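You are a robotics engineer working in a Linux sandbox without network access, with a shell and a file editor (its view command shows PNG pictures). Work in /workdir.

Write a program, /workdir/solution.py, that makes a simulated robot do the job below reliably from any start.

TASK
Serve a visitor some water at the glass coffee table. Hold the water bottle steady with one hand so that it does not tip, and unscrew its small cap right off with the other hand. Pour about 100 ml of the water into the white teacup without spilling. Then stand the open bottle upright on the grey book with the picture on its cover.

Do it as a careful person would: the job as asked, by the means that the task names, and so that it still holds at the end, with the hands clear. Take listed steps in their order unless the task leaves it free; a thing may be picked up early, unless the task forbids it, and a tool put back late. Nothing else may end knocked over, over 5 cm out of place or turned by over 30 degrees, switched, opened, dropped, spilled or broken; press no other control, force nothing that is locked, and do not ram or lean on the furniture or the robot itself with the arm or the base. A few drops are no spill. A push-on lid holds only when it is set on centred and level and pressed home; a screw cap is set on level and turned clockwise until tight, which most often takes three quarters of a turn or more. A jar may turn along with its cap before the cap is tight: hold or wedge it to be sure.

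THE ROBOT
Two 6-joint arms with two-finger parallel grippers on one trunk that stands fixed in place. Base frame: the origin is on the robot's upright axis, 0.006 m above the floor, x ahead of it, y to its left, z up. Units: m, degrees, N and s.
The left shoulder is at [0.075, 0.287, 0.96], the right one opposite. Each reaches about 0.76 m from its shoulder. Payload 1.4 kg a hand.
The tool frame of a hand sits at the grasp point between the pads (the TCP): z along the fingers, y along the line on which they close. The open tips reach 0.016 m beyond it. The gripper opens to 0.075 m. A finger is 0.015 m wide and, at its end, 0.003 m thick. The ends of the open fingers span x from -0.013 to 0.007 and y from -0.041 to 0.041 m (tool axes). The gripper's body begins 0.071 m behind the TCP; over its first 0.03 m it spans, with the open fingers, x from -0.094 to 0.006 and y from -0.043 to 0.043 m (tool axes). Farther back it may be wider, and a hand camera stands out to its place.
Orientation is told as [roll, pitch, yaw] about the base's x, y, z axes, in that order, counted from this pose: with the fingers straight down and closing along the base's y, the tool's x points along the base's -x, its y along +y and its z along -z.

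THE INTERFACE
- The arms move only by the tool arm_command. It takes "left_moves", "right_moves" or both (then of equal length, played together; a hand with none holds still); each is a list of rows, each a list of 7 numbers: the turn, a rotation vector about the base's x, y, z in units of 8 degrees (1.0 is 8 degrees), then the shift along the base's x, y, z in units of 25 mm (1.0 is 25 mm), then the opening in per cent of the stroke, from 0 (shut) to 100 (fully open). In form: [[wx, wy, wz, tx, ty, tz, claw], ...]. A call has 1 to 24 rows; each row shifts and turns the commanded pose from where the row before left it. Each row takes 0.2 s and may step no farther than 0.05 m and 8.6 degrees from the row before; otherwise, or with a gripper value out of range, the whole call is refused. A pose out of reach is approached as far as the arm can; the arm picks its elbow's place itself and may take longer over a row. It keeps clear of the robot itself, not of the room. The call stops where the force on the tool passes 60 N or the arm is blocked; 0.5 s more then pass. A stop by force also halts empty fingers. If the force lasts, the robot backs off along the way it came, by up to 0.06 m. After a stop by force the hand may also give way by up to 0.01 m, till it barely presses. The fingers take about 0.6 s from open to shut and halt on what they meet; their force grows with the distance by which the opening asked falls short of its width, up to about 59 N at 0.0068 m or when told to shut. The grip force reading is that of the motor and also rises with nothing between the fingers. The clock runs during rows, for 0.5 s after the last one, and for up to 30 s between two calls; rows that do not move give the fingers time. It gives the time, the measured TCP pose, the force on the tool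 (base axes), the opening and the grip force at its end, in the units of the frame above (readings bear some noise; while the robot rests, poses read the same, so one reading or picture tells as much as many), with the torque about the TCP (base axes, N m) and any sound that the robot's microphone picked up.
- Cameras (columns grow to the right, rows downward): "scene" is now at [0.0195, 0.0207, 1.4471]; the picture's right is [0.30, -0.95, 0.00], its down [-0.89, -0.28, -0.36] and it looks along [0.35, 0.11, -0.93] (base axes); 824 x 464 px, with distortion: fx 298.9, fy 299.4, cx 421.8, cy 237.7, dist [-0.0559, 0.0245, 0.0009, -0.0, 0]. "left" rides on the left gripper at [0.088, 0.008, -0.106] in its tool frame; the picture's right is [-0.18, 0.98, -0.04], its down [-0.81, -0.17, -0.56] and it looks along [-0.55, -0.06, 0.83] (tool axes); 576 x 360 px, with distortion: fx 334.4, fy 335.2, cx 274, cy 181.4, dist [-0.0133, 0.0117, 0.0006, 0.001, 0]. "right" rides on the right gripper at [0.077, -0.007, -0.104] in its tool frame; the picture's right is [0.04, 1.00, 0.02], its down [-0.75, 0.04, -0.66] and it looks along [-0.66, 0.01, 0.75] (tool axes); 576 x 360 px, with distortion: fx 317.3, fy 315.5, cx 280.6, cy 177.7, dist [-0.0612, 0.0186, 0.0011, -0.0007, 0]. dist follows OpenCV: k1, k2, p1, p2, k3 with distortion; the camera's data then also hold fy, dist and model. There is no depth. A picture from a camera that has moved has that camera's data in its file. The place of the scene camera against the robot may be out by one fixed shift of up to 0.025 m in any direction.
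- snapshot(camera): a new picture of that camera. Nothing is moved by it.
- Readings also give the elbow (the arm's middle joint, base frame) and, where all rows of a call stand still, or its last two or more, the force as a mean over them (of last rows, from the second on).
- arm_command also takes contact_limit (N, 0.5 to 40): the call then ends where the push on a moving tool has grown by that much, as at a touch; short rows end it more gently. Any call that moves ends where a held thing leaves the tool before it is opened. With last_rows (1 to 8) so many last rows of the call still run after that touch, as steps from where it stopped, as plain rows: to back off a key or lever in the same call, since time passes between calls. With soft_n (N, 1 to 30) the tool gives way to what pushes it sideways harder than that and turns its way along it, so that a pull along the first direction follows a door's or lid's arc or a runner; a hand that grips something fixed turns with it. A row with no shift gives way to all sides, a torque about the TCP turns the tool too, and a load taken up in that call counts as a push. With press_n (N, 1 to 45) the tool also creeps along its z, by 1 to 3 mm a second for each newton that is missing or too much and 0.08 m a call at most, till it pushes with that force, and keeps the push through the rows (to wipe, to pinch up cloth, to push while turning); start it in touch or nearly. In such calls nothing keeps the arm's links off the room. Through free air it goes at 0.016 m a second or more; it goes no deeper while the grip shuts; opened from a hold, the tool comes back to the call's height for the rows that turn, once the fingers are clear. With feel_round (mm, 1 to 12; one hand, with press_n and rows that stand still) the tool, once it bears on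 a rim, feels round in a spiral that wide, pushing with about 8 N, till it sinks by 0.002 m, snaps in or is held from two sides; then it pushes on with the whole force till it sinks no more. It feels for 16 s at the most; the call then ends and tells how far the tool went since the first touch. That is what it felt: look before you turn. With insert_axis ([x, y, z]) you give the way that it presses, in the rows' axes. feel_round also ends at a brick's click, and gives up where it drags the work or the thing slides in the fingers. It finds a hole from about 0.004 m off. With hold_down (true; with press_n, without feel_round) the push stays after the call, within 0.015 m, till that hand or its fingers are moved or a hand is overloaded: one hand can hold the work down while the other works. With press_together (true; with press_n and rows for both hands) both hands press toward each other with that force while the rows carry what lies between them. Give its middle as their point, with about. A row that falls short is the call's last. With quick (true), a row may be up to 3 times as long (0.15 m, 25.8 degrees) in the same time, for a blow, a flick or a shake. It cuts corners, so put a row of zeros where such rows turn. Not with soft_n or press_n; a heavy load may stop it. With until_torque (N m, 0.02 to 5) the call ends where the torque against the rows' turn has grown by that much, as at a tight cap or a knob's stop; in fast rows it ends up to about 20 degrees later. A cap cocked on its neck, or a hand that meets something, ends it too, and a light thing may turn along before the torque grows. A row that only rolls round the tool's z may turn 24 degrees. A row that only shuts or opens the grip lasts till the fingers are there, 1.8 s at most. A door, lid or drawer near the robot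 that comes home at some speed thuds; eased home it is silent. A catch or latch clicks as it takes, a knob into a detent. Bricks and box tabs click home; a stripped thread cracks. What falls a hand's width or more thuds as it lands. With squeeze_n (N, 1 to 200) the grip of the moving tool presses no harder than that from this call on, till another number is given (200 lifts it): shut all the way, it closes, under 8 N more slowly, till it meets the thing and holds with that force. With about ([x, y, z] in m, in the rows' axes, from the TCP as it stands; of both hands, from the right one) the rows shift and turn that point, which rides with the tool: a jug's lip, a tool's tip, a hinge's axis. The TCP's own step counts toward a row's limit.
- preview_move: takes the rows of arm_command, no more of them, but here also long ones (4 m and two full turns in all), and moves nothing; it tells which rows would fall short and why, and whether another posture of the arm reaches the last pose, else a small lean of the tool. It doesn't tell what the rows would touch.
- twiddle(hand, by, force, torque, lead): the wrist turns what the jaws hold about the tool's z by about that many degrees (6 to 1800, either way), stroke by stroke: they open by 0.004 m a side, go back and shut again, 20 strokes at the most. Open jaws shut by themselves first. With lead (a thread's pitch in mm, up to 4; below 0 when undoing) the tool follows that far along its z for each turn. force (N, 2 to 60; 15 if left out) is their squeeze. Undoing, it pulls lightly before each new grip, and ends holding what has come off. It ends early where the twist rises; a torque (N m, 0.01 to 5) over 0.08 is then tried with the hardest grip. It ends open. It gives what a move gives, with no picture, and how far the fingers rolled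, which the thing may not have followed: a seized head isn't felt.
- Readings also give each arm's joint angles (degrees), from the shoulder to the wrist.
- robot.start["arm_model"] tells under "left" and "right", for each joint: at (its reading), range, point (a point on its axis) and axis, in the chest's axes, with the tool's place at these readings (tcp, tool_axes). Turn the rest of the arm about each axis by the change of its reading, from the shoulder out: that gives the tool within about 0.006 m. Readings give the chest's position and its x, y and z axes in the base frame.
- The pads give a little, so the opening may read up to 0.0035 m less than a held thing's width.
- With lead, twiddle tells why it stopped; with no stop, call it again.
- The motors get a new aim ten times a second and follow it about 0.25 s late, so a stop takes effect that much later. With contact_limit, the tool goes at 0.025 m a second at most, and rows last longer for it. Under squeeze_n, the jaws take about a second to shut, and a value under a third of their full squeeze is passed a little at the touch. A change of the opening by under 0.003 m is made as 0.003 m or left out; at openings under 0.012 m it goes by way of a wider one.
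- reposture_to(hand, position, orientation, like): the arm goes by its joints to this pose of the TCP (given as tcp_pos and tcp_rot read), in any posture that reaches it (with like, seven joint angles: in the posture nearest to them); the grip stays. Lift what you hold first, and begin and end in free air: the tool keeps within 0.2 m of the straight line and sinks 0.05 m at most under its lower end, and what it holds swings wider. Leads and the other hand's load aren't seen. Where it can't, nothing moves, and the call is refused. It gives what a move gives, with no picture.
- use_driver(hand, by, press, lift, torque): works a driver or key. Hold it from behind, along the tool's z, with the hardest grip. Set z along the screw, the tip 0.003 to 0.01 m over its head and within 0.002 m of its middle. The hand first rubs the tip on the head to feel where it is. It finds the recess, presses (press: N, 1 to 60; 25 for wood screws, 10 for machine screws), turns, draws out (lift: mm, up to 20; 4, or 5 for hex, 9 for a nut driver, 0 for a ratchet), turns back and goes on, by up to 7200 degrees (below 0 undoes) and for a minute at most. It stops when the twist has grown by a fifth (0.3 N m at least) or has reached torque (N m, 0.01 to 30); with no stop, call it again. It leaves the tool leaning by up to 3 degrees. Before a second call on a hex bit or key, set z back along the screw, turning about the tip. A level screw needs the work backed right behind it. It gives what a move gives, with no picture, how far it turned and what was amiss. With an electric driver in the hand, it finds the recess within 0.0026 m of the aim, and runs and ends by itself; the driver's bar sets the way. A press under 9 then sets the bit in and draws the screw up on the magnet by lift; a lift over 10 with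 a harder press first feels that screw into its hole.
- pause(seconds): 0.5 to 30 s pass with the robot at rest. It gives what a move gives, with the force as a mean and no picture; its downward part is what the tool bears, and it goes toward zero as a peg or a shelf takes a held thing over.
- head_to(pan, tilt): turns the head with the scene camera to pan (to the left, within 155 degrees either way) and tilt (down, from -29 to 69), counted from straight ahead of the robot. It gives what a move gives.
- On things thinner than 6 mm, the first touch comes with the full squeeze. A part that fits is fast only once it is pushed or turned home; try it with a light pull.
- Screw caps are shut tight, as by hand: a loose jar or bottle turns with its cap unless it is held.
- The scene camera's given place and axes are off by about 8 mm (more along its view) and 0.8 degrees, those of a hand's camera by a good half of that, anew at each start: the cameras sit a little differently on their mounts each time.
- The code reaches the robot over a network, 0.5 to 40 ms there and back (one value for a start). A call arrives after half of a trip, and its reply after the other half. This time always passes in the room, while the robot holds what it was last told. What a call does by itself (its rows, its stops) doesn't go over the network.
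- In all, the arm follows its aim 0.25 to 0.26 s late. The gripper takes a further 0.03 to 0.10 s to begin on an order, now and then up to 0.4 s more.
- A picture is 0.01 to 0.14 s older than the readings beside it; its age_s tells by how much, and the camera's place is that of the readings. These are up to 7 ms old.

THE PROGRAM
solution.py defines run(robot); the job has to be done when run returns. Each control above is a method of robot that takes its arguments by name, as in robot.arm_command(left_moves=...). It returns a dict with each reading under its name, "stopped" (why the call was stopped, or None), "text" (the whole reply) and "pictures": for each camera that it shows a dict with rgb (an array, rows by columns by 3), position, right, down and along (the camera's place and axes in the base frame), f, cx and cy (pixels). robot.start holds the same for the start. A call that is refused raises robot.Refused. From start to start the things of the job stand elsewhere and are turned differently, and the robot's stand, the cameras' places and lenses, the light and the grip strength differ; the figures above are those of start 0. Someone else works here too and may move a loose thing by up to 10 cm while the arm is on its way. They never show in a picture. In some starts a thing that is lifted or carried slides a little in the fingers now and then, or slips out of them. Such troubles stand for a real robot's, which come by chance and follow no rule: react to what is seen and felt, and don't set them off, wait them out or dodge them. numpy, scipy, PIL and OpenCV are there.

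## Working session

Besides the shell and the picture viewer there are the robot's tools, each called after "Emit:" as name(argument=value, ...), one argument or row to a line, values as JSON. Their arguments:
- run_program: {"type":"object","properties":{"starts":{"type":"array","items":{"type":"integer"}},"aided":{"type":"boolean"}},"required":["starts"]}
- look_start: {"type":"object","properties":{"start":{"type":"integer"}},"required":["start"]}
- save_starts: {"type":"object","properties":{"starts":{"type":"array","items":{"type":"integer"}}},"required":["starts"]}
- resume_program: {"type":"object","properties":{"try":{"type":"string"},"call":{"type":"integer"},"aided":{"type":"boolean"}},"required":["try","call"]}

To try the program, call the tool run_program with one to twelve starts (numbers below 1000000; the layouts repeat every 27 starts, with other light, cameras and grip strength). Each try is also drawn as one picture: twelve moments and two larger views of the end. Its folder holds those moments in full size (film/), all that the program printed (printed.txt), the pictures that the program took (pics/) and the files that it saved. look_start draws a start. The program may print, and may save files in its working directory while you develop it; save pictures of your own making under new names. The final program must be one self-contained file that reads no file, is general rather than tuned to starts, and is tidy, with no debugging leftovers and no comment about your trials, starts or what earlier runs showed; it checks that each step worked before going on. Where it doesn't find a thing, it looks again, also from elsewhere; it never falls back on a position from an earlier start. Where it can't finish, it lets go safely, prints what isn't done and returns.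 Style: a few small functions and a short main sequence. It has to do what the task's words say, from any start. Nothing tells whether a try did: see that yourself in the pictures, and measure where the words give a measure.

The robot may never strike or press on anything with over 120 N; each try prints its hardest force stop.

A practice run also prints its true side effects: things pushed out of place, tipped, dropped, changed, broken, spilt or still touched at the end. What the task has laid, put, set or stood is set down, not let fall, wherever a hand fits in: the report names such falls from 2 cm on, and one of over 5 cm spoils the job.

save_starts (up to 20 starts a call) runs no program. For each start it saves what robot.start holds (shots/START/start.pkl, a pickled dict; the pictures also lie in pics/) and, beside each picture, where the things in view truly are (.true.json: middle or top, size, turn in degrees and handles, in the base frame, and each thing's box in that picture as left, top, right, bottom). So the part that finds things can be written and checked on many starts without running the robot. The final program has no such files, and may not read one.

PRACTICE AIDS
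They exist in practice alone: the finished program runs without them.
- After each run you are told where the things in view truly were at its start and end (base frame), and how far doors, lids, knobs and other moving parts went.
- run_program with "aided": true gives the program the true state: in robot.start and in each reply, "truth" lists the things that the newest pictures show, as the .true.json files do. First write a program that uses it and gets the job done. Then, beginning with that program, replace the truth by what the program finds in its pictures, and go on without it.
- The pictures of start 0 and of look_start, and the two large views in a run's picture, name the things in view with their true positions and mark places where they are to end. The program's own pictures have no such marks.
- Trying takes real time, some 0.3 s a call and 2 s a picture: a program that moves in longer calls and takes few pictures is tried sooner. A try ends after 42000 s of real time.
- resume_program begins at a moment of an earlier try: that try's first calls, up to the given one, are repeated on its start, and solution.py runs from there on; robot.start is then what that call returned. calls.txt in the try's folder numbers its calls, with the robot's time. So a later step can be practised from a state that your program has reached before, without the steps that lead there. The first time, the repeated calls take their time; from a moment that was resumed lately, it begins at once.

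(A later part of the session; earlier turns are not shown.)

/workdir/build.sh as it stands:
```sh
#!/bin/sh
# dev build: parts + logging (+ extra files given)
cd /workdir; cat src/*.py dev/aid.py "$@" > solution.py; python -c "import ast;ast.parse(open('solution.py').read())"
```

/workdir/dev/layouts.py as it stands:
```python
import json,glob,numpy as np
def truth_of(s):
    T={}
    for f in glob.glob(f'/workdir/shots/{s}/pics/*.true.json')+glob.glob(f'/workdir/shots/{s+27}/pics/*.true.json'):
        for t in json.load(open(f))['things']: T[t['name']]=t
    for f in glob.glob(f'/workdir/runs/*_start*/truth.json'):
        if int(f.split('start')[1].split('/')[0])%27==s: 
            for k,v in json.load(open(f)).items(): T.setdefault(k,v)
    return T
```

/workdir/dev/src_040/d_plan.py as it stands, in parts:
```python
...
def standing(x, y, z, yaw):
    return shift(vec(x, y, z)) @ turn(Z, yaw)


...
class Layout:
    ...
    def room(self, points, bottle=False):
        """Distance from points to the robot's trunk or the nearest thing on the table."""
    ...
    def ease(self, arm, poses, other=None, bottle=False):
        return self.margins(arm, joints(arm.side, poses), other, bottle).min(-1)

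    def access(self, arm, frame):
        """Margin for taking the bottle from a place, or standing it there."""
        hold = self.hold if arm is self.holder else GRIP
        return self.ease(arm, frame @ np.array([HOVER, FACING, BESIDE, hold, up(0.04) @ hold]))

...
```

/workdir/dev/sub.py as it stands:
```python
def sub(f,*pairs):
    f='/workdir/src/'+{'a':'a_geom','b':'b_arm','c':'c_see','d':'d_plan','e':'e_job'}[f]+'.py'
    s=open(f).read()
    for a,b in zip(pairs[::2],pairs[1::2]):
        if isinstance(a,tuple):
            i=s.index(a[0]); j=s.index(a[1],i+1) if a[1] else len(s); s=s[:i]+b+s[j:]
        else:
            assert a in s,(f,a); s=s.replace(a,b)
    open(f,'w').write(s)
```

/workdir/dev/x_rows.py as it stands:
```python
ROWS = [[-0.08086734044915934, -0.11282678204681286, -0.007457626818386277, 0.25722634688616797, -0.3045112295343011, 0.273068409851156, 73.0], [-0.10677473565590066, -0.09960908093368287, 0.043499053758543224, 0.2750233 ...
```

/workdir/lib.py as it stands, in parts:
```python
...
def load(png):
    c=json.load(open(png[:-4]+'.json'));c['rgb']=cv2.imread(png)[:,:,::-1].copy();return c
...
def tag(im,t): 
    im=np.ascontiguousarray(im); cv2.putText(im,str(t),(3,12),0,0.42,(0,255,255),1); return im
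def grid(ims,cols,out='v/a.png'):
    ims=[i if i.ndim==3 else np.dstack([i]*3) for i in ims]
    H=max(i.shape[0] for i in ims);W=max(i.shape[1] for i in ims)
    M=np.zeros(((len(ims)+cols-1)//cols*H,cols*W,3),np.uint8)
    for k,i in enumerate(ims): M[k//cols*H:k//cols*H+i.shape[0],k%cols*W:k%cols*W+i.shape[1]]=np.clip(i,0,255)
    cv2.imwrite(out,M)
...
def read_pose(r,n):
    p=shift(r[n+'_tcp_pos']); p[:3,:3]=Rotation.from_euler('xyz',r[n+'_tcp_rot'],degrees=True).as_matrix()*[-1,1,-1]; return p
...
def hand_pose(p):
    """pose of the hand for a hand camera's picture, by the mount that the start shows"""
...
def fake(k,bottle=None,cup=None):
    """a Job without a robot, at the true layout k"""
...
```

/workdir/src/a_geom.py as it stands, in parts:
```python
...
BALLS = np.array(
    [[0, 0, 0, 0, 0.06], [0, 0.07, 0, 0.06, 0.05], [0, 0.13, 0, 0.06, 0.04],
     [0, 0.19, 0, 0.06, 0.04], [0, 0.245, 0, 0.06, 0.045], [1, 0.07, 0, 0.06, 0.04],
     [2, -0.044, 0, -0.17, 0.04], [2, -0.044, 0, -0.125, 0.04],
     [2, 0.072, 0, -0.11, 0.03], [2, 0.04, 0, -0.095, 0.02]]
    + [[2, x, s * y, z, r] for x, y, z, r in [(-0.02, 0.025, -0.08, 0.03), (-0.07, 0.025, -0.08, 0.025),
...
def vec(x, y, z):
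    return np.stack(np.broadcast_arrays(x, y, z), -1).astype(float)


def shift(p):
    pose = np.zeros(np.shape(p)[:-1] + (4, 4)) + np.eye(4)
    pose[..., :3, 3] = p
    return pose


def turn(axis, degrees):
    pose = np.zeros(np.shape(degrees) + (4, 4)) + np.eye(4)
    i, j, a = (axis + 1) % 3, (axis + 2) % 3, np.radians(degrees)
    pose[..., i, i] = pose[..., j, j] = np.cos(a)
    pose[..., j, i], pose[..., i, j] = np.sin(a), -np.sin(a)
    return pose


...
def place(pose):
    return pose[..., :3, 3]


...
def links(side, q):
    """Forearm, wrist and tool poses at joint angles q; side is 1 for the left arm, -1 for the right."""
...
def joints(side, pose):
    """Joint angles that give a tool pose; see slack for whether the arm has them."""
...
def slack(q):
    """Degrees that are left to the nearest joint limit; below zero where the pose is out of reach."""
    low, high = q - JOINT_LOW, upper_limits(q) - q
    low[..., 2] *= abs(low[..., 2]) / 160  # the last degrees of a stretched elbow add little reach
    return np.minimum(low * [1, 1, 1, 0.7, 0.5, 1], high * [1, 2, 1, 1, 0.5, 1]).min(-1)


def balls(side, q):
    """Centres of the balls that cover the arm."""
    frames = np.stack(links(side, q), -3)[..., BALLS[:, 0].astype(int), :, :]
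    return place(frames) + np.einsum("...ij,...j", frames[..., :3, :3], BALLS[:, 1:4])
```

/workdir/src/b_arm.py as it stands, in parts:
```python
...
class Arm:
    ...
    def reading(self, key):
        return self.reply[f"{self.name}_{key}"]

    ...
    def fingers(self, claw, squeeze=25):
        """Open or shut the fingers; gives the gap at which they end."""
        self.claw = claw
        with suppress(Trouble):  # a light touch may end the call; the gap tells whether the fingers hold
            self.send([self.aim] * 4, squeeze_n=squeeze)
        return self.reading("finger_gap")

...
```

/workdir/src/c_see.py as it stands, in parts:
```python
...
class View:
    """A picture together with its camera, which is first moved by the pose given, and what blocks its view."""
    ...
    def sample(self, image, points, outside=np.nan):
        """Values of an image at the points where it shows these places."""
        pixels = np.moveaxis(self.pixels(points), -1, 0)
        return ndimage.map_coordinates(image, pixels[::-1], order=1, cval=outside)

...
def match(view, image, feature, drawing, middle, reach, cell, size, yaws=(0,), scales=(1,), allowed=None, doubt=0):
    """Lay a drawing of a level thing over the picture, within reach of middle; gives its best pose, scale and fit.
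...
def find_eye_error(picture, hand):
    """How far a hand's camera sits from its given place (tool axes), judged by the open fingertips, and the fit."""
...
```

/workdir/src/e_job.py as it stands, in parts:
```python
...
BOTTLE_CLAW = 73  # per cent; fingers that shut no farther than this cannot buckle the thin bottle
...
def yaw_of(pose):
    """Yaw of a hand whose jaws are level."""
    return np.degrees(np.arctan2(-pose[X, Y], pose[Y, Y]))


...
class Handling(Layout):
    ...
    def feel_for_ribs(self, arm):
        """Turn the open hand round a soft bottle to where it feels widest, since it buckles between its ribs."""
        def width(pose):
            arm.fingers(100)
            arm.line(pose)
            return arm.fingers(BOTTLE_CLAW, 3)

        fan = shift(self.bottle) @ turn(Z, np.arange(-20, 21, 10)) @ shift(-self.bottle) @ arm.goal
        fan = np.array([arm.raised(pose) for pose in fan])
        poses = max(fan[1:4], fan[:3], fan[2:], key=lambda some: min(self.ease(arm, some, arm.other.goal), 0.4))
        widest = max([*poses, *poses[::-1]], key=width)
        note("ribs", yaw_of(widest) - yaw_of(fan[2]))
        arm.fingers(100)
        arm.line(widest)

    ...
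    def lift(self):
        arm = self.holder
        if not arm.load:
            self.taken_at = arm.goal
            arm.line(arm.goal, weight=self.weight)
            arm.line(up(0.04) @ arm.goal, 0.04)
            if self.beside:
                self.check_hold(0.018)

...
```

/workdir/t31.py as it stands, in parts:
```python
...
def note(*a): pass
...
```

```bash
cd /workdir && cat > dev/x_i.py <<'P'

def run(robot):
    def show(r):
        s = robot.snapshot(camera="left"); T = {t["name"]: t for t in s["truth"]}.get("water bottle")
        p = shift(r["left_tcp_pos"]); p[:3, :3] = Rotation.from_euler("xyz", r["left_tcp_rot"], degrees=True).as_matrix() * [-1, 1, -1]
        print(r["clock"], r["left_finger_gap"], r["left_grasp_force"], T and ((place(np.linalg.inv(p) @ shift(T["centre"])) * 1e3).round(), T["tilt"], T["yaw"]), r["stopped"], [l for l in r["text"].split("\n") if "heard" in l])
    back = [[-v for v in x[:6]] + [73] for x in ROWS[::-1]]
    for claw, sq, n in [(66, 17, 3)]:
        show(robot.arm_command(left_moves=[[0] * 6 + [claw]] * 4, squeeze_n=sq))
        for rows in [ROWS[:12], ROWS[12:], back[:12], back[12:]] * n:
            r = robot.arm_command(left_moves=[x[:6] + [claw] for x in rows]); show(r)
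            if r["stopped"]: return
P
./build.sh dev/x_rows.py dev/x_i.py
```

```text
(no output)
```

Emit:
resume_program(
  try="069_start137",
  call=523,
  aided=true,
)

```text
start 137: the program ran to its end; ended at 581 s after 26 calls; force stops 0; side effects: water bottle is still touched; picture: runs/074_start137/film.png
truly, at the start (base frame, m): water bottle middle [0.286, -0.32, 0.512], turned -156.0 degrees; teacup middle [0.353, 0.0, 0.437], turned 111.0 degrees; lid middle [0.286, -0.32, 0.616], turned -156.0 degrees
truly, at the end (base frame, m): water bottle middle [0.424, 0.045, 0.582], turned -161.0 degrees; teacup middle [0.353, 0.0, 0.437], turned 111.0 degrees; grey design book middle [0.061, -0.542, 0.461], turned 39.0 degrees
545.5 0.0552 13.1 (array([-35.,  -1.,  -7.]), 40, -157.0) None []
548.4 0.0552 12.9 (array([-35.,  -1.,  -6.]), 35, -139.0) None []
551.9 0.054 13.8 (array([-34.,  -2.,  -6.]), 17, -137.0) None []
554.8 0.054 14.0 (array([-37.,  -2.,  -6.]), 35, -144.0) None []
557.7 0.054 14.0 (array([-27.,   0.,   0.]), 35, -162.0) None []
560.7 0.054 13.8 (array([-27.,  -2.,   0.]), 31, -147.0) None []
563.6 0.054 12.9 (array([-28.,  -1.,   0.]), 16, -138.0) None []
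566.5 0.054 13.7 (array([-26.,  -2.,   3.]), 31, -146.0) None []
569.4 0.054 13.8 (array([-21.,  -0.,   3.]), 34, -161.0) None []
572.4 0.054 13.7 (array([-20.,  -2.,   4.]), 31, -147.0) None []
575.3 0.054 13.4 (array([-22.,  -2.,   4.]), 16, -139.0) None []
578.2 0.054 13.3 (array([-20.,  -2.,   8.]), 31, -146.0) None []
581.1 0.054 13.5 (array([-17.,  -0.,   7.]), 34, -161.0) None []
```

```bash
cd /workdir && sed -i 's/\[(66, 17, 3)\]/[(64, 20, 1), (62, 23, 1), (60, 26, 1)]/' dev/x_i.py && ./build.sh dev/x_rows.py dev/x_i.py
```

```text
(no output)
```

Emit:
resume_program(
  try="069_start137",
  call=523,
  aided=true,
)

```text
start 137: the program ran to its end; ended at 584 s after 30 calls; force stops 0; side effects: water bottle broken; water bottle is still touched; picture: runs/075_start137/film.png
truly, at the start (base frame, m): water bottle middle [0.286, -0.32, 0.512], turned -156.0 degrees; teacup middle [0.353, 0.0, 0.437], turned 111.0 degrees; lid middle [0.286, -0.32, 0.616], turned -156.0 degrees
truly, at the end (base frame, m): water bottle middle [0.419, 0.041, 0.59], turned -162.0 degrees; teacup middle [0.353, 0.0, 0.437], turned 111.0 degrees
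545.7 0.054 15.6 (array([-34.,  -1.,  -6.]), 39, -157.0) None []
548.6 0.0532 16.2 (array([-35.,  -1.,  -7.]), 35, -139.0) None []
551.6 0.0532 15.5 (array([-37.,  -2.,  -6.]), 17, -132.0) None []
554.5 0.0532 15.9 (array([-38.,  -2.,  -6.]), 35, -138.0) None []
557.4 0.0532 15.8 (array([-36.,  -1.,  -6.]), 39, -156.0) None []
558.9 0.05 18.1 (array([-36.,  -0.,  -6.]), 39, -160.0) None ['heard: crack']
562.3 0.048 19.4 (array([-30.,  -1.,  -3.]), 34, -146.0) None []
565.2 0.048 19.3 (array([-32.,  -2.,  -2.]), 17, -138.0) None []
568.1 0.048 19.7 (array([-33.,  -2.,  -2.]), 34, -146.0) None []
571.1 0.048 19.6 (array([-30.,   0.,  -2.]), 38, -162.0) None []
572.4 0.0468 20.1 (array([-30.,  -1.,  -3.]), 38, -163.0) None []
575.3 0.0468 20.1 (array([-28.,  -2.,  -0.]), 34, -147.0) None []
578.2 0.0468 20.1 (array([-29.,  -2.,  -0.]), 16, -138.0) None []
581.2 0.0468 19.8 (array([-31.,  -2.,   0.]), 34, -146.0) None []
584.1 0.0468 20.0 (array([-25.,  -0.,   3.]), 37, -162.0) None []
```

```bash
cd /workdir && ls -t dev | head -8; cat dev/x_g.py; echo ------; cat runs/068_start137/printed.txt | cut -c1-200 | head -40; cat runs/067_start137/printed.txt | cut -c1-200 | head -40; sed -n 84,92p runs/069_start137/calls.txt
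```

```text
x_i.py
x_rows.py
x_h.py
mk.sh
x_g.py
dev_062.py
src_040
x_t.py
import numpy as np
def run(robot):
    def G(claw,sq):
        r=robot.arm_command(left_moves=[[0,0,0,0,0,0,claw]]*4,squeeze_n=sq)
        if claw<100 or r['left_finger_gap']<0.074 or r['stopped']: print(f"{claw},{sq}:{r['left_finger_gap']*1e3:.1f}/{r['left_grasp_force']:.0f}"+("!" if r['stopped'] else ""),*[l for l in r["text"].split("\n") if "sound" in l],end=' ')
        return r
    def M(deep=0,high=0,side=0,yaw=0):
        return robot.arm_command(left_moves=[[0,0,yaw/8/3,side/75,-deep/75,high/75,100]]*3)
    exec(T)
------

 -40 6 9.2/4 6.8/10 3.6/49! 
 -37 2 13.6/3 6.8/10 6.0/13 
 -34 -1 12.4/4 6.8/10 7.2/25! 
 -31 -3 8.4/6 6.8/10 6.0/12 
 -28 -6 12.4/2 5.6/11 5.6/10 
 -25 -10 10.4/4 6.4/7! 5.6/8 
 -22 -14 10.4/3 5.2/0! 5.2/8 
 -19 -16 10.4/2 5.6/9 5.6/9 
 -16 -18 10.8/2 6.0/10 2.8/44! 
 -13 -20 12.0/3 6.4/10 5.2/13 
 -10 -23 13.2/2 6.8/10 5.6/10! 
 -7 -25 12.4/3 6.8/10 5.6/14 
 -4 -28 12.0/2 6.8/9 5.6/14 
 -1 -30 12.4/2 6.8/9 5.6/14 
 2 -34 9.6/14 6.0/10 3.2/49! 
 5 -37 10.4/2 5.6/10! 2.4/44! 
 8 -42 10.4/3 5.6/9 5.6/8 
 11 -43 10.8/2 5.2/10 5.2/10 
 14 -43 10.4/4 5.2/10 5.6/9 
 17 -42 12.0/2 5.2/11 2.0/43! 

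 0 -123.0 [0. 0.] 6.8/10 6.4/12 6.0/10 5.2/10 5.2/10 
 6 -124.0 [0. 0.] 6.4/12 6.4/11 6.0/11 5.2/11 5.6/8 
 12 -124.0 [-2.  1.] 6.8/11 6.8/13 6.0/10 2.4/43! 4.8/0! 
 18 -124.0 [-3.  1.] 6.8/10 6.8/9 6.4/9 5.2/10 6.4/8! 
 25 -123.0 [-5.  1.] 6.8/9 6.4/11 5.6/11 5.6/10 5.6/8 
 32 -123.0 [-7.  2.] 6.8/12 6.4/11 6.0/11 2.0/43! 5.2/10 
 40 -124.0 [-8.  2.] 6.8/9 6.4/11 6.0/10 5.6/10 7.2/5 
 50 -124.0 [-11.   3.] 6.8/10 6.4/11 6.4/8 2.4/43! 5.2/0! 
 60 -124.0 [-11.   3.] 6.8/11 6.4/11 6.0/10 5.2/10 4.8/10 
 -6 -124.0 [-11.   3.] 6.4/10 6.4/11 6.0/13 6.0/8 
 -12 -124.0 [-11.   4.] 6.8/10 6.4/13 6.4/8 
 -20 -124.0 [-14.   5.] 6.8/10 6.4/10 5.2/13 
 -28 -125.0 [-10.   5.] 6.4/10 6.4/11 
84 125.5 s preview_move
85 126.8 s arm_command
86 126.8 s snapshot
87 126.9 s preview_move
88 128.5 s arm_command
89 130.6 s arm_command
90 132.1 s arm_command
91 132.1 s preview_move
92 133.8 s arm_command
```

```bash
cd /workdir && sed -n 1,32p runs/069_start137/notes.txt | cut -c1-170; cat > t50.py <<'P'
exec(open('lib.py').read())
for d in sorted(glob.glob('runs/0*')):
    if not os.path.exists(d+'/log.pkl') or int(d[5:8])<25: continue
    L=pickle.load(open(d+'/log.pkl','rb'))
    for i,e in enumerate(L):
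        t=e['reply'].get('text','')
        if 'leant' in t and 'arm' in e:
            n=e['arm']; s=1 if n=='left' else -1; q=joints(s,e['goal']); qr=joints(s,read_pose(e['reply'],n))
            print(d[5:],i+1,e['stack'][:5],[l for l in t.split('\n') if 'leant' in l],q.round(0),qr.round(0),slack(q).round(1))
            if d.endswith('069_start137'):
                j=fake(2); w=e['world']; j.table,j.book,j.cup=w['table'],w['book'],w['cup']
                c=balls(s,q); print(np.c_[c,j.room(c)-BALLS[:,4]][:10].round(3)); print(place(links(s,q)[0]))
P
python t50.py
```

```text
10 table 0.4074 [ 0.2   -0.418  0.41 ]
10 eye left 0.8417 [-0.006  -0.0051 -0.0031]
10 eye right 0.8715 [-0.005   0.0009  0.0032]
11 book 0.4272 [-0.192 -0.504  0.475]
11 rim fit 0.94 [ 0.3442 -0.0059  0.5075]
11 plan look there 1.0726 [-89.0984  90.       0.42    92.3998]
14 book 0.9558 [ 0.048 -0.54   0.475]
16 plan reach the bottle with both hands 0.0927 [  0.2608  -0.0909 -90.7673 -91.6045  93.7394]
16 plan reach the bottle 0.0416 [ 48.1888  79.5496 110.5415]
24 cap fit 0.9409 [ 0.2832 -0.3133  0.6154] [ 0.0006  0.0043 -0.0007]
25 scene error [-0.0027  0.0032 -0.0041]
25 plan reach the bottle with both hands 0.0502 [  0.2655  -0.0891 -88.8566 -88.9132  93.1709]
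28 cap fit 0.9425 [ 0.283  -0.3152  0.6157] [ 0.0003  0.0025 -0.0003]
31 cap fit 0.8906 [ 0.2834 -0.3156  0.6159] [0.0002 0.0021 0.0006]
71 plan reach the bottle with both hands 0.0761 [   0.2626   -0.0853 -174.3063  -90.3346   47.1836]
77 book 0.4471 [-0.1947 -0.5008  0.4709]
77 rim fit 0.29 [-0.2147 -0.4988  0.3967]
77 rim fit 0.42 [-0.1913 -0.613   0.5209]
77 rim fit 0.31 [ 0.1372 -0.6182  0.3462]
80 label fit 0.67 [ 2.5  1.4 -2.8] [-1.2  0.1]
83 label fit 0.77 [ 2.2  2.3 -0.4] [-0.7 -1.7]
86 label fit 0.75 [-0.2  0.8 -0.3] [-0.2 -1. ]
101 !! None ['the left forearm leant on something, up to 4 N']
113 ribs -10.0
118 held [ 0.2626 -0.0962  0.4049] [ 0.0002 -0.      0.0696] 0.0568 8.9
119 scene error [ 0.0045 -0.0059 -0.001 ]
119 plan reach the cap -0.5242 [   0.2626   -0.0962   76.6702 -100.3346   54.5676]
119 TROUBLE opening the bottle there is no way to reach the cap
120 hold 0.77 [0.5] [0.5]
126 label fit 0.82 [-3.  -3.2  4.4] [-0.9 -0.1]
133 book 0.4125 [-0.1902 -0.5067  0.4699]
133 rim fit 0.93 [ 0.346  -0.0086  0.5023]
069_start137 101 ['send', 'fingers', 'width', 'feel_for_ribs', 'grip'] ['the left forearm leant on something, up to 4 N'] [ 55. 107.  92. -86.  67.  -9.] [ 54. 108.  91. -85.  64. -10.] 1.3
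[[ 0.215  0.076  0.882 -0.   ]
 [ 0.234  0.049  0.796  0.032]
 [ 0.222  0.065  0.74   0.065]
 [ 0.211  0.082  0.683  0.096]
 [ 0.2    0.097  0.631  0.088]
 [ 0.25   0.025  0.659  0.122]
 [ 0.238  0.044  0.603  0.108]
 [ 0.245  0.003  0.587  0.087]
 [ 0.24   0.031  0.473  0.024]
 [ 0.244  0.006  0.498  0.034]]
[0.2148 0.076  0.8821]
```

```bash
cd /workdir && python - <<'P'
exec(open('dev/sub.py').read())
sub('e', ('        fan = shift(self.bottle) @ turn(Z, np.arange(-20, 21, 10))','        widest = max('),
'''        turns = np.array([0, -10, 10, -20, 20])
        fan = np.array([*map(arm.raised, shift(self.bottle) @ turn(Z, turns) @ shift(-self.bottle) @ arm.goal)])
        free = np.minimum(self.access(arm, standing(*self.bottle, yaw_of(arm.goal) + turns[:, None])),
                          self.ease(arm, fan[:, None], arm.other.goal))
        poses = fan[free >= min(free[0], 0.2)][:3]
''',
'note("ribs", yaw_of(widest) - yaw_of(fan[2]))','note("ribs", yaw_of(widest) - yaw_of(fan[0]), free)',
'''            self.taken_at = arm.goal
''','''            self.taken_at = arm.goal
            if self.beside and arm.reading("grasp_force") < 13:  # a gentle grip has to follow if the wall gives
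                arm.fingers(min(arm.claw, BOTTLE_CLAW - 5), 14)
''')
P
grep -n "def feel_for_ribs" -A 36 src/e_job.py
```

```text
164:    def feel_for_ribs(self, arm):
165-        """Turn the open hand round a soft bottle to where it feels widest, since it buckles between its ribs."""
166-        def width(pose):
167-            arm.fingers(100)
168-            arm.line(pose)
169-            return arm.fingers(BOTTLE_CLAW, 3)
170-
171-        turns = np.array([0, -10, 10, -20, 20])
172-        fan = np.array([*map(arm.raised, shift(self.bottle) @ turn(Z, turns) @ shift(-self.bottle) @ arm.goal)])
173-        free = np.minimum(self.access(arm, standing(*self.bottle, yaw_of(arm.goal) + turns[:, None])),
174-                          self.ease(arm, fan[:, None], arm.other.goal))
175-        poses = fan[free >= min(free[0], 0.2)][:3]
176-        widest = max([*poses, *poses[::-1]], key=width)
177-        note("ribs", yaw_of(widest) - yaw_of(fan[0]), free)
178-        arm.fingers(100)
179-        arm.line(widest)
180-
181-    def grip(self, arm):
182-        """Grip the bottle gently; then harder if it is stiff, or farther if it is dented."""
183-        self.soft = self.soft or arm.fingers(BOTTLE_CLAW, 14) < 0.0578
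184-        if self.soft:
185-            self.feel_for_ribs(arm)
186-            arm.fingers(BOTTLE_CLAW, 14)
187-        if arm.reading("finger_gap") > 0.057:
188-            arm.fingers(BOTTLE_CLAW, 25)
189-        elif arm.reading("grasp_force") < 6:
190-            note("gentle", arm.reading("finger_gap"), arm.reading("grasp_force"))
191-            arm.fingers(BOTTLE_CLAW - 10, 12)
192-        if arm.reading("finger_gap") > 0.066 or not 5 < arm.reading("grasp_force") < 33:
193-            raise Trouble("the hand has no proper grip on the bottle")
194-        across, yaw = arm.pose[:3, Y], yaw_of(arm.goal)
195-        self.bottle -= across * (across @ (self.bottle + place(GRIP - arm.pose)))
196-        self.holder, self.hold = arm, np.linalg.inv(standing(*self.bottle, yaw)) @ arm.pose
197-        self.marks, self.slid = label_marks(arm.look(), standing(*self.bottle, yaw)), 0
198-        note("held", self.bottle, place(self.hold), arm.reading("finger_gap"), arm.reading("grasp_force"))
199-
200-    def align_scene(self):
```

```bash
cd /workdir && python - <<'P'
exec(open('dev/sub.py').read())
sub('e', 'turns = np.array([0, -10, 10, -20, 20])','turns = np.arange(-20, 21, 10)',
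'poses = fan[free >= min(free[0], 0.2)][:3]','poses = fan[sorted([k for k in (2, 1, 3, 0, 4) if free[k] >= min(free[2], 0.1)][:3])]',
'yaw_of(fan[0]), free','yaw_of(fan[2]), free',
'''        if self.soft:
            self.feel_for_ribs(arm)
            arm.fingers(BOTTLE_CLAW, 14)
''','''        if self.soft:
            self.feel_for_ribs(arm)
            arm.fingers(BOTTLE_CLAW, 14)
''')
P
./final.sh; ls runs/069_start3 runs/069_start3/film; cat runs/062_start143/printed.txt
```

```text
unused []
undefined set()
long plan_way 27
long pour 31
1418 lines; over 120: []
[]
runs/069_start3:
calls.txt
film
film.png
log.pkl
notes.txt
pics
printed.txt
solution.py

runs/069_start3/film:
00_0s.png
01_39s.png
02_59s.png
03_96s.png
04_121s.png
05_147s.png
06_185s.png
07_233s.png
08_286s.png
09_395s.png
10_469s.png
11_511s.png
The cup holds about 98 ml. All done.
```

View /workdir/runs/062_start143/film.png

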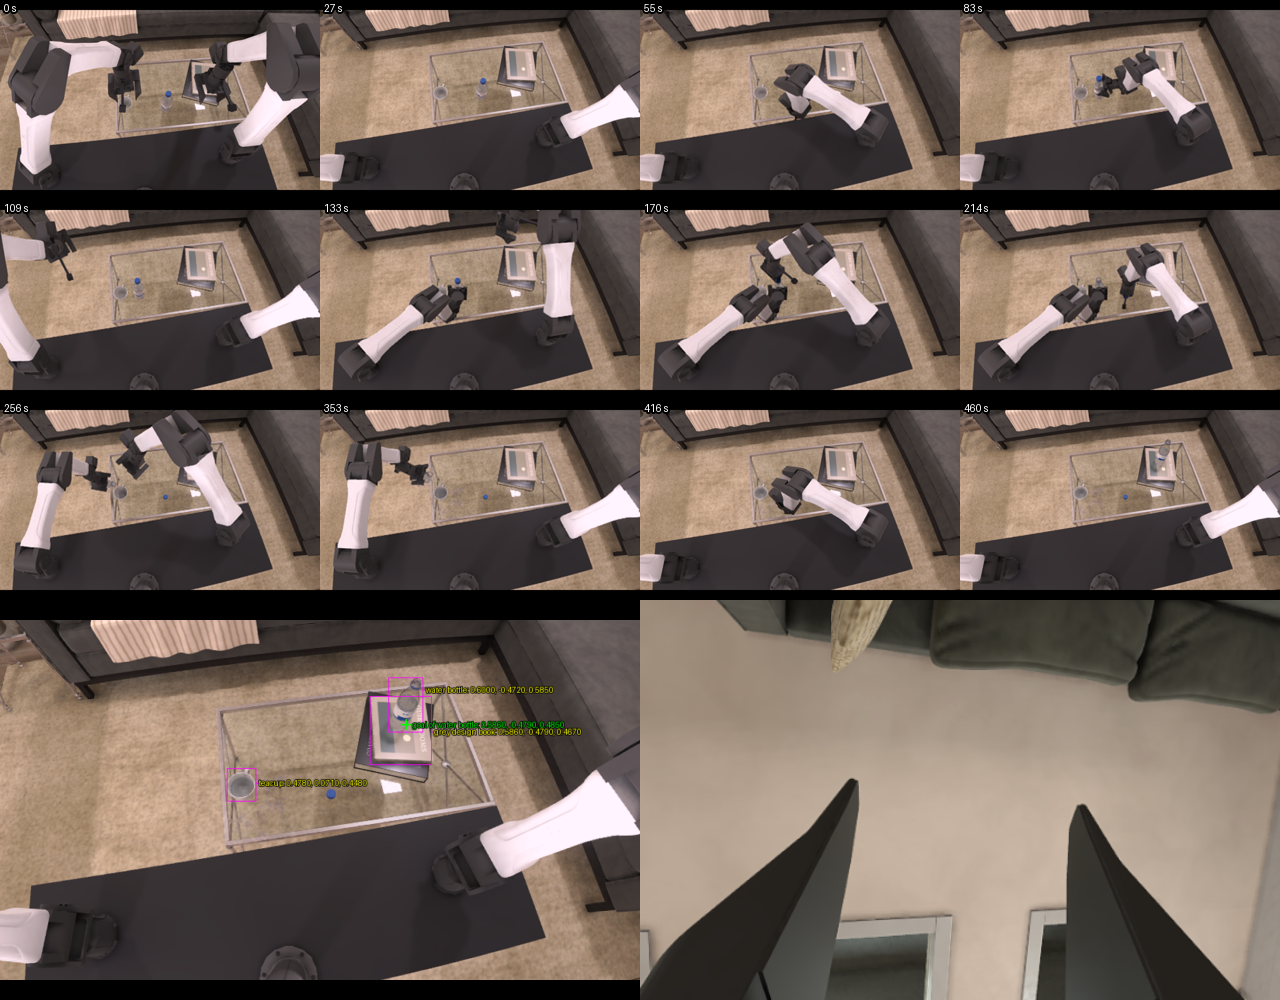

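```bash
cd /workdir && cp -r src dev/src_076 && ./build.sh
```

```text
(no output)
```

Emit:
run_program(
  starts=[165,166,167,172,173,174,175,177,178,180,181,182],
)

```text
start 165: the simulator could not run this start; take another

start 166: the simulator could not run this start; take another

start 167: the simulator could not run this start; take another

start 172: the simulator could not run this start; take another

start 173: the simulator could not run this start; take another

start 174: the simulator could not run this start; take another

start 175: the simulator could not run this start; take another

start 177: the simulator could not run this start; take another

start 178: the simulator could not run this start; take another

start 180: the simulator could not run this start; take another

start 181: the simulator could not run this start; take another

start 182: the simulator could not run this start; take another
```

```bash
cd /workdir; df -h . /tmp | cat; du -sh runs; ls runs | tail -5; ls -la runs/076* 2>/dev/null | head -20; free -g | head -2; ps aux --sort=-%cpu | head -5 | cut -c1-160
```

```text
Filesystem      Size  Used Avail Use% Mounted on
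/dev/vda        252G  5.7G   76G   7% /
/dev/vda        252G  5.7G   76G   7% /
3.8G	runs
076_start177
076_start178
076_start180
076_start181
076_start182
runs/076_start165:
total 116
drwxr-xr-x   4 agent agent  4096 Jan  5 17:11 .
drwxr-xr-x 191 agent agent  4096 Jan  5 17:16 ..
drwxr-xr-x   2 agent agent 20480 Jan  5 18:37 .link
-rw-r--r--   1 agent agent  4994 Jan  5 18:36 notes.txt
drwxr-xr-x   2 agent agent  4096 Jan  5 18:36 pics
-rw-r--r--   1 agent agent     0 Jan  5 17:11 printed.txt
-rw-r--r--   1 agent agent 74993 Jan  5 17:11 solution.py

runs/076_start166:
total 132
drwxr-xr-x   4 agent agent  4096 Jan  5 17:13 .
drwxr-xr-x 191 agent agent  4096 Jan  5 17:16 ..
drwxr-xr-x   2 agent agent 20480 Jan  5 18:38 .link
-rw-r--r--   1 agent agent  6730 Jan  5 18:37 notes.txt
drwxr-xr-x   2 agent agent 12288 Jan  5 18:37 pics
-rw-r--r--   1 agent agent    70 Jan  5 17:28 printed.txt
-rw-r--r--   1 agent agent 74993 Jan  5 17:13 solution.py

               total        used        free      shared  buff/cache   available
Mem:               3           0           3           0           0           3
USER       PID %CPU %MEM    VSZ   RSS TTY      STAT START   TIME COMMAND
root        51  0.5  0.0      0     0 ?        S    Jan04  10:42 [kswapd0]
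root     13352  0.4  0.0      0     0 ?        I    16:20   0:35 [kdamond.0]
root         1  0.3  0.3  66432 14264 ?        S<Ll Jan04   6:14 /process_api --firecracker-init --addr 0.0.0.0:2024 --max-ws-buffer-size 32768 --block-local-co
```

```bash
cd /workdir && for d in runs/076*; do echo "== $d: $(cat $d/printed.txt | tr '\n' '|' | cut -c1-400)"; grep -h 'held\|slipped\|!!\|calm\|set down\|ribs' $d/notes.txt | sed 's/\[[^]]*\]//g' | tr -s ' ' | tr '\n' ';' | cut -c1-420; echo; tail -1 $d/notes.txt | cut -c1-100; done
```

```text
== runs/076_start165: 
36 held 0.0593 23.2;66 set down 1.4229;94 held 0.0607 21.0;

291 aim 0.5 0.67 [ 15.  17. -21.] [ 0.49  0.53 -0.69]
== runs/076_start166: Trouble while pouring the water: there is no way to pour into the cup|
50 held 0.0592 22.8;59 slipped 23.3335;82 set down 2.3693;114 held 0.0603 21.4;247 held 0.0607 22.0;

363 aim 0.58 0.73 [ 12.  14. -25.] [ 0.42  0.47 -0.78]
== runs/076_start167: 
53 ribs 10.0 ;59 held 0.0567 18.9;87 set down 1.8637;134 ribs 10.0 ;140 held 0.0564 21.7;

386 aim 0.34 0.68 [ 14.  16. -25.] [ 0.41  0.51 -0.76]
== runs/076_start172: 
31 held 0.0569 19.4;63 set down 1.6243;89 held 0.0567 21.9;

289 aim 0.58 0.65 [-2. -3.  5.] [ 0.34  0.56 -0.76]
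== runs/076_start173: 
60 held 0.0583 20.9;94 set down 1.808;122 held 0.0576 20.6;

304 aim 0.43 0.68 [ 10.  15. -21.] [ 0.43  0.49 -0.76]
== runs/076_start174: 
35 held 0.0568 15.6;63 slipped 22.8165;63 set down 4.7169;91 held 0.0578 22.0;201 slipped 24.9228;

291 aim 0.43 0.67 [ 21.   7. -25.] [ 0.64  0.23 -0.73]
== runs/076_start175: 
33 held 0.0584 24.0;63 set down 2.1405;89 held 0.058 23.4;

319 aim 0.67 0.63 [ 14.   8. -19.] [ 0.57  0.33 -0.75]
== runs/076_start177: Trouble while pouring the water: the bottle has slipped in the hand|Trouble while pouring the water: the bottle has slipped in the hand|
111 ribs -10.0 ;117 held 0.057 17.9;218 TROUBLE pouring the water the bottle has slipped in the hand;285 ribs 0.0 ;291 held 0.0566 18.0;297 slipped 21.9914;297 TROUBLE pouring the water the bottle has slipped in the hand;364 ribs 0.0 ;370 held 0.0565 15.9;

492 aim 0.48 0.71 [ 16.   8. -22.] [ 0.55  0.32 -0.77]
== runs/076_start178: Trouble while opening the bottle: the right arm was stopped: stopped in row 23 (right hand): the held thing left the tool; the commanded pose is now the measured one|
61 ribs -10.0 ;67 held 0.0568 14.1;99 set down 1.6381;154 ribs 10.0 ;160 held 0.0568 14.6;223 !! stopped in row 23 (right hand): the held thing left the tool; the commanded pose is now the measured one ;223 TROUBLE opening the bottle the right arm was stopped: stopped in row 23 (right hand): the held thing left the tool; the commanded pose is now the measured one;312 ribs -10.0 ;318 held 0.0564 14.8;

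452 aim 0.61 0.64 [ 14.  18. -26.] [ 0.41  0.51 -0.76]
== runs/076_start180: 
31 held 0.0605 20.1;65 set down 1.7978;97 held 0.0617 22.8;

328 aim 0.62 0.73 [-3. -2.  4.] [ 0.52  0.36 -0.78]
== runs/076_start181: 
47 ribs -10.0 ;52 held 0.0564 11.5;

289 aim 0.5 0.69 [ 14.  13. -22.] [ 0.47  0.48 -0.74]
== runs/076_start182: 
33 held 0.06 20.3;63 set down 1.9489;91 held 0.0606 21.2;

300 aim 0.66 0.66 [-3. -4.  7.] [ 0.3   0.49 -0.82]
```

```bash
cd /workdir && grep -v 'label fit\|cap fit\|water\|tilt\| aim ' runs/076_start166/notes.txt | cut -c1-130 | head -60
```

```text
10 table 0.4785 [ 0.524 -0.166  0.41 ]
10 eye left 0.8607 [-0.0061 -0.0077  0.0023]
10 eye right 0.3872 [-0.0004 -0.0103 -0.0134]
13 eye right 0.3872 [-0.0004 -0.0103 -0.0134]
16 eye right 0.5765 [-0.0012 -0.0053 -0.0024]
19 eye right 0.5765 [-0.0012 -0.0053 -0.0024]
22 eye right 0.5804 [-0.0031 -0.003   0.0063]
28 book 1.0229 [ 0.492 -0.342  0.475]
28 rim fit 0.88 [0.3345 0.1136 0.511 ]
34 book 1.0125 [ 0.492 -0.342  0.475]
34 rim fit 0.82 [0.3309 0.1119 0.5198]
50 held [0.5827 0.1493 0.4151] [ 0.0002 -0.      0.0724] 0.0592 22.8
51 scene error [0.0067 0.0104 0.0051]
56 hold 0.83 [0.4] [0.7]
56 plan reach the bottle with both hands 0.6112 [  0.4621   0.043   15.3034  51.5097 -80.136 ]
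59 hold 0.78 [2.3] [5.2]
59 slipped [ 0.     -0.0006  0.0776] 23.3335
82 hold 0.79 [2.8] [2.7]
82 set down [0.4712 0.0337 0.4145] [ 0.009  -0.0093 -0.0006] 2.3693
90 plan reach the bottle with both hands 0.6006 [   0.471     0.0295 -169.6349   80.5996  -38.2588]
100 book 0.9601 [ 0.4927 -0.3376  0.4801]
100 rim fit 0.76 [0.3343 0.1224 0.5357]
114 held [0.4793 0.0536 0.4005] [0.0017 0.     0.0826] 0.0603 21.4
115 scene error [ 0.0093  0.0105 -0.0146]
115 plan reach the cap -0.0509 [  0.4793   0.0536  78.9925  80.5996 -39.0968]
142 stroke 0.0306 [-0.0065 -0.0018  0.0059] [-0.0031 -0.0046  0.0059]
144 pull 0.0018 0.0603
148 spun? 0.7387
160 stroke 0.0307 [-0.0067 -0.0046  0.0041] [-0.0007 -0.0021  0.0045]
162 pull 0.0017 0.0603
166 spun? 0.7299
176 stroke 0.031 [-0.0074 -0.0055  0.0051] [-0.0044 -0.0014  0.0052]
178 pull 0.0054 0.0603
180 pull 0.0206 0.0603
182 plan lay the cap down 1.0086 [  0.4972   0.2238 -35.3504 -10.693 ]
204 cap down [ 0.0053 -0.0026  0.0071]
213 book 0.3554 [ 0.304  -0.3751  0.4655]
213 rim fit 0.87 [0.4124 0.1406 0.4953]
213 plan pour into the cup -1.4953 [ 131.703   -46.2837 -124.3213   56.9919    0.3608  -20.2456]
214 hold 0.74 [1.3] [0.4]
227 book 1.0234 [ 0.508  -0.3211  0.4655]
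227 rim fit 0.88 [0.4115 0.1401 0.4974]
227 open bottle 0.5625 [0.    0.004 0.   ]
227 plan take the bottle 0.1152 [-5.8886]
233 book 1.0173 [ 0.508  -0.3211  0.4655]
233 rim fit 0.32 [ 0.3055 -0.3153  0.4076]
233 rim fit 0.3 [ 0.3203 -0.6524  0.334 ]
233 rim fit 0.25 [0.3328 0.2613 0.4425]
247 held [0.4669 0.0402 0.4137] [0.0019 0.     0.0743] 0.0607 22.0
247 scene error [0.     0.     0.0132]
248 book 1.0208 [ 0.508  -0.3211  0.4787]
248 rim fit 0.3 [ 0.3066 -0.3172  0.4169]
248 rim fit 0.31 [ 0.3203 -0.6522  0.3472]
248 rim fit 0.32 [ 0.4829 -0.5033  0.495 ]
248 plan pour into the cup 1.032 [-61.8424  -7.0825  38.5012  51.7945   0.3498  42.6601]
253 hold 0.85 [0.4] [1.]
258 hold 0.81 [0.9] [0.8]
263 rim fit 0.95 [0.4209 0.1366 0.4694]
266 cup moved [-0.0002 -0.0175  0.    ]
268 plan look from the side 1.0521 [102.318   30.       0.2777  -8.3997]
```

```bash
cd /workdir && grep 'held\|hold\|spun\|stroke\|pull\|slipped\|TROU\|ribs' runs/076_start177/notes.txt | cut -c1-130 | head -40; echo; grep -v 'label fit\|water\|tilt\| aim \|rim fit\|book' runs/076_start178/notes.txt | awk '$1>=154' | cut -c1-130 | head -50
```

```text
111 ribs -10.0 [0.581  0.7392 0.8137 0.8417 0.8374]
117 held [ 0.4686 -0.0595  0.4166] [-0.0012 -0.      0.0714] 0.057 17.9
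138 stroke 0.0301 [ 0.0041 -0.0013 -0.0056] [-0.0031  0.003  -0.0035]
140 pull 0.0014 0.057
144 spun? 0.8246
154 stroke 0.0306 [ 0.004  -0.002  -0.0032] [-0.0003  0.0037 -0.0018]
156 pull 0.0012 0.057
160 spun? 0.811
172 stroke 0.0301 [ 0.0078 -0.006  -0.0009] [-0.0005  0.0024  0.0022]
174 pull 0.0102 0.057
176 pull 0.0251 0.057
218 hold 0.3 [24.9] [22.7]
218 TROUBLE pouring the water the bottle has slipped in the hand
219 hold 0.26 [14.] [20.]
285 ribs 0.0 [0.3486 0.4466 0.4791 0.459  0.2544]
291 held [ 0.477  -0.064   0.4178] [-0.0052 -0.0002  0.0678] 0.0566 18.0
297 hold 0.68 [1.6] [19.1]
297 slipped [-0.0049  0.0007  0.0868] 21.9914
297 TROUBLE pouring the water the bottle has slipped in the hand
298 hold 0.69 [2.] [2.]
364 ribs 0.0 [0.0357 0.2046 0.2621 0.2296 0.0945]
370 held [ 0.4894 -0.0732  0.4172] [-0.0026 -0.0001  0.0709] 0.0565 15.9
376 hold 0.87 [0.3] [0.6]
381 hold 0.8 [0.3] [0.7]

154 ribs 10.0 [-0.1047  0.2388  0.5534  0.5089  0.7245]
160 held [ 0.4546 -0.0357  0.4062] [-0.0073 -0.0002  0.0666] 0.0568 14.6
161 scene error [-0.0034 -0.0132  0.0038]
161 plan reach the cap 0.4676 [  0.4546  -0.0357 -86.9334 -37.0291  90.1583]
169 cap fit 0.9368 [ 0.4561 -0.0251  0.6156] [-0.0037  0.0027 -0.005 ]
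172 cap fit 0.9369 [ 0.4632 -0.0171  0.6091] [ 0.0028  0.0023 -0.0032]
175 cap fit 0.9367 [ 0.4623 -0.0165  0.6082] [ 0.004   0.004  -0.0056]
178 cap fit 0.9077 [ 0.4625 -0.0162  0.6085] [ 0.0033  0.0031 -0.0035]
181 stroke 0.0294 [ 0.0064  0.0089 -0.0071] [-0.0035  0.0021 -0.0048]
183 pull 0.0011 0.0564
187 spun? 0.7459
188 cap fit 0.9389 [ 0.4546 -0.0273  0.6136] [-0.0061  0.004  -0.0052]
191 cap fit 0.9043 [ 0.4622 -0.02    0.6111] [ 0.0029  0.0028 -0.0028]
196 cap fit 0.913 [ 0.4636 -0.0201  0.6109] [ 0.0033  0.003  -0.003 ]
199 stroke 0.029 [ 0.0091  0.0072 -0.0027] [-0.0054  0.0031  0.0015]
201 pull 0.0014 0.0564
205 spun? 0.7363
206 cap fit 0.9403 [ 0.4523 -0.0282  0.6153] [-0.005   0.0033 -0.0041]
209 cap fit 0.9028 [ 0.4616 -0.022   0.6111] [ 0.003   0.0029 -0.0025]
212 cap fit 0.9124 [ 0.4613 -0.0229  0.6117] [ 0.0038  0.0036 -0.0038]
215 stroke 0.0294 [ 0.009   0.0053 -0.0036] [-0.0015  0.0027 -0.0008]
217 pull 0.0117 0.0564
219 pull 0.0266 0.0564
221 plan lay the cap down 1.0433 [  0.4452  -0.201  -24.2727  -8.1177]
223 !! stopped in row 23 (right hand): the held thing left the tool; the commanded pose is now the measured one ['heard: thud', 's
223 TROUBLE opening the bottle the right arm was stopped: stopped in row 23 (right hand): the held thing left the tool; the comman
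223 plan lay the cap down 1.0432 [  0.4432  -0.1958 -21.0195  -8.1412]
249 cap down [ 0.0028 -0.0001 -0.0025]
258 hold 0.75 [0.1] [0.3]
271 open bottle 0.5833 [0.002 0.    0.   ]
271 plan take the bottle 0.7042 [-27.5813]
312 ribs -10.0 [ 0.5294  0.4859  0.7029  0.2959 -0.3819]
318 held [ 0.4511 -0.0373  0.4059] [-0.0072 -0.0002  0.0665] 0.0564 14.8
318 scene error [ 0.      0.     -0.0003]
319 plan pour into the cup 1.0369 [-75.9849  -3.2878  43.4887  50.9248   0.3496  43.9391]
324 hold 0.76 [0.3] [0.3]
329 hold 0.55 [1.4] [2.6]
337 cup moved [-0.0037  0.0054  0.    ]
339 plan look from the side 1.0507 [107.7306  30.       0.2781 -18.1939]
353 aimed [-0.0013 -0.0067 -0.0013]
```

```bash
cd /workdir && ls runs/076_start166/pics | grep png | head -30 | tr '\n' ' '; ls runs/076_start178/pics | grep scene.png | tr '\n' ' '; cat > t51.py <<'P'
exec(open('lib.py').read())
ps=sorted(glob.glob('runs/076_start166/pics/*right.png'))[1:9]
ims=[tag(cv2.resize(cv2.imread(p),None,fx=.6,fy=.6),p[-14:]) for p in ps]
grid(ims,4)
P
python t51.py
```

```text
000_left.png 000_right.png 000_scene.png 001_left.png 002_right.png 012_scene.png 016_right.png 020_right.png 023_right.png 027_right.png 030_right.png 034_scene.png 041_left.png 042_scene.png 045_left.png 049_left.png 052_left.png 060_left.png 061_scene.png 066_left.png 070_left.png 096_left.png 103_left.png 116_right.png 117_scene.png 120_right.png 123_right.png 127_right.png 132_right.png 133_scene.png 000_scene.png 012_scene.png 023_scene.png 031_scene.png 083_scene.png 138_scene.png 187_scene.png 305_scene.png 311_scene.png 355_scene.png 
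```

View /workdir/v/a.png

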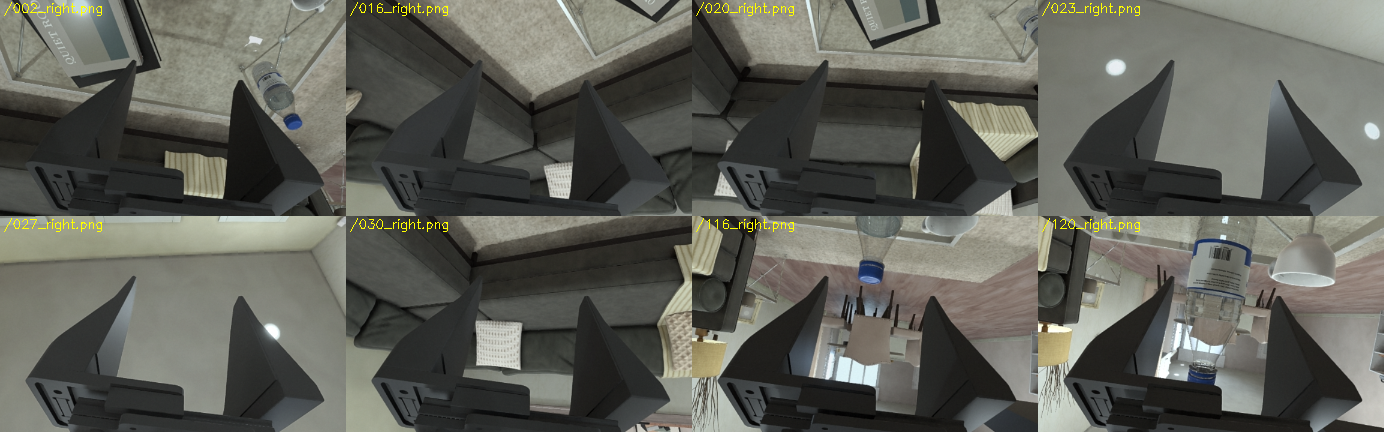

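```bash
cd /workdir && cat > t52.py <<'P'
exec(open('lib.py').read())
d='runs/076_start166'
cam=lambda f: (lambda v: np.r_[np.c_[v.axes,v.position],[[0,0,0,1]]])(View({**json.load(open(f)),'rgb':np.ones((2,2,3))}))
print(open(d+'/pics/002_right.json').read()[:900])
print(os.listdir(d+'/.link')[:10])
P
python t52.py
```

```text
{"position": [0.3269, -0.1357, 0.8916], "right": [-0.1939, 0.9806, -0.0268], "down": [0.7356, 0.1635, 0.6574], "along": [0.6491, 0.1078, -0.753], "f": 324.7, "cx": 295.6, "cy": 172.4, "fy": 323.7, "dist": [-0.0174, -0.0084, -0.0004, 0.0, 0], "model": "radial", "age_s": 0.034}
['answer223', 'answer133', 'answer141', 'call313', 'call56', 'call331', 'answer290', 'call321', 'call187', 'call254']
```

Emit:
save_starts(
  starts=[166],
)

```text
shots/166: start.pkl, pics/000_scene.true.json, pics/000_right.true.json, pics/000_left.true.json
```

```bash
cd /workdir && cat > t52.py <<'P'
exec(open('lib.py').read())
d='runs/076_start166'
ims=[]
frame = shift([0.003, 0, 0.016]) @ turn(Y, -33)
for p in [d+'/pics/023_right.png',d+'/pics/027_right.png',d+'/pics/116_right.png',d+'/pics/001_left.png']:
    h=hand_pose(p); pic=load(p)
    v=View(pic,np.linalg.inv(h)); print(p[-14:],v.position,find_eye_error(pic,h))
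    v=View(pic,np.linalg.inv(h@frame))
    g=np.arange(-.025,.025,.0002)
    for side in (1,-1):
        pts=vec(g[:,None],g+side*.04,0)
        im=np.dstack([v.sample(v.rgb[...,k],pts,0) for k in (2,1,0)]).astype(np.uint8)*1
        def wedge(u, w):
            outside = np.max([u, side * w + 0.65 * u - 0.0017, 0.28 * u - side * w - 0.0017], 0)
            return (outside / 0.0005 + 0.5).clip(0, 1)
        po,_,fit=match(v, v.light, edges, wedge, vec(0, side * 0.04, 0), 0.02, 0.0003, 0.01)
        loc=pts-place(po); m=wedge(loc[...,0],loc[...,1]); e=(abs(m-.5)<.25)&(abs(loc[...,:2]).max(-1)<.01)
        im=np.clip(im*1.6,0,255).astype(np.uint8); im[e]=(0,255,0); ims.append(tag(im,f'{fit:.2f} {(place(po)*1000).round(1)}'))
grid(ims,4)
P
python t52.py
```

```text
/023_right.png [ 0.078  -0.0121 -0.1039] (array([-0.0023, -0.0059, -0.0006]), np.float64(0.5167951660385058))
/027_right.png [ 0.078  -0.0121 -0.1039] (array([-0.0031, -0.0033,  0.0063]), np.float64(0.581856475903131))
/116_right.png [ 0.078  -0.0121 -0.1039] (array([-0.0019, -0.0058, -0.0009]), np.float64(0.8264435212672044))
s/001_left.png [ 0.0798  0.0087 -0.1031] (array([-0.0063, -0.0076,  0.0028]), np.float64(0.8638471158327214))
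```

View /workdir/v/a.png

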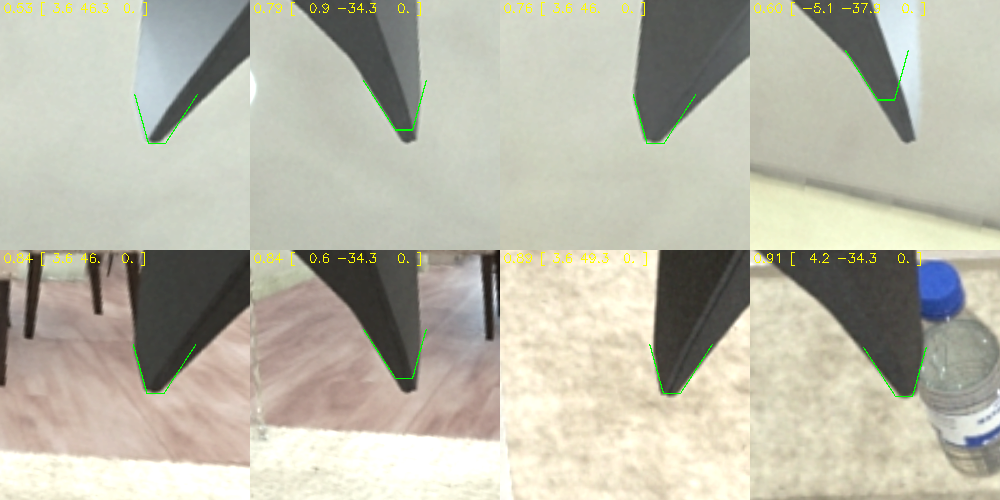

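```bash
cd /workdir && ls runs/076_start178/pics | grep png | awk -F_ '$1>230 && $1<312' | tr '\n' ' '; cat > t51.py <<'P'
exec(open('lib.py').read())
ps=[p for p in sorted(glob.glob('runs/076_start178/pics/*.png')) if 238<int(os.path.basename(p)[:3])<306]
ims=[tag(cv2.imread(p)[:360,:576] if 'scene' not in p else cv2.imread(p)[20:380,150:726],p[-14:]) for p in ps]
grid(ims[-6:],3)
P
python t51.py
```

```text
234_left.png 235_right.png 239_right.png 242_right.png 285_right.png 291_left.png 297_left.png 305_scene.png 310_left.png 311_scene.png 
```

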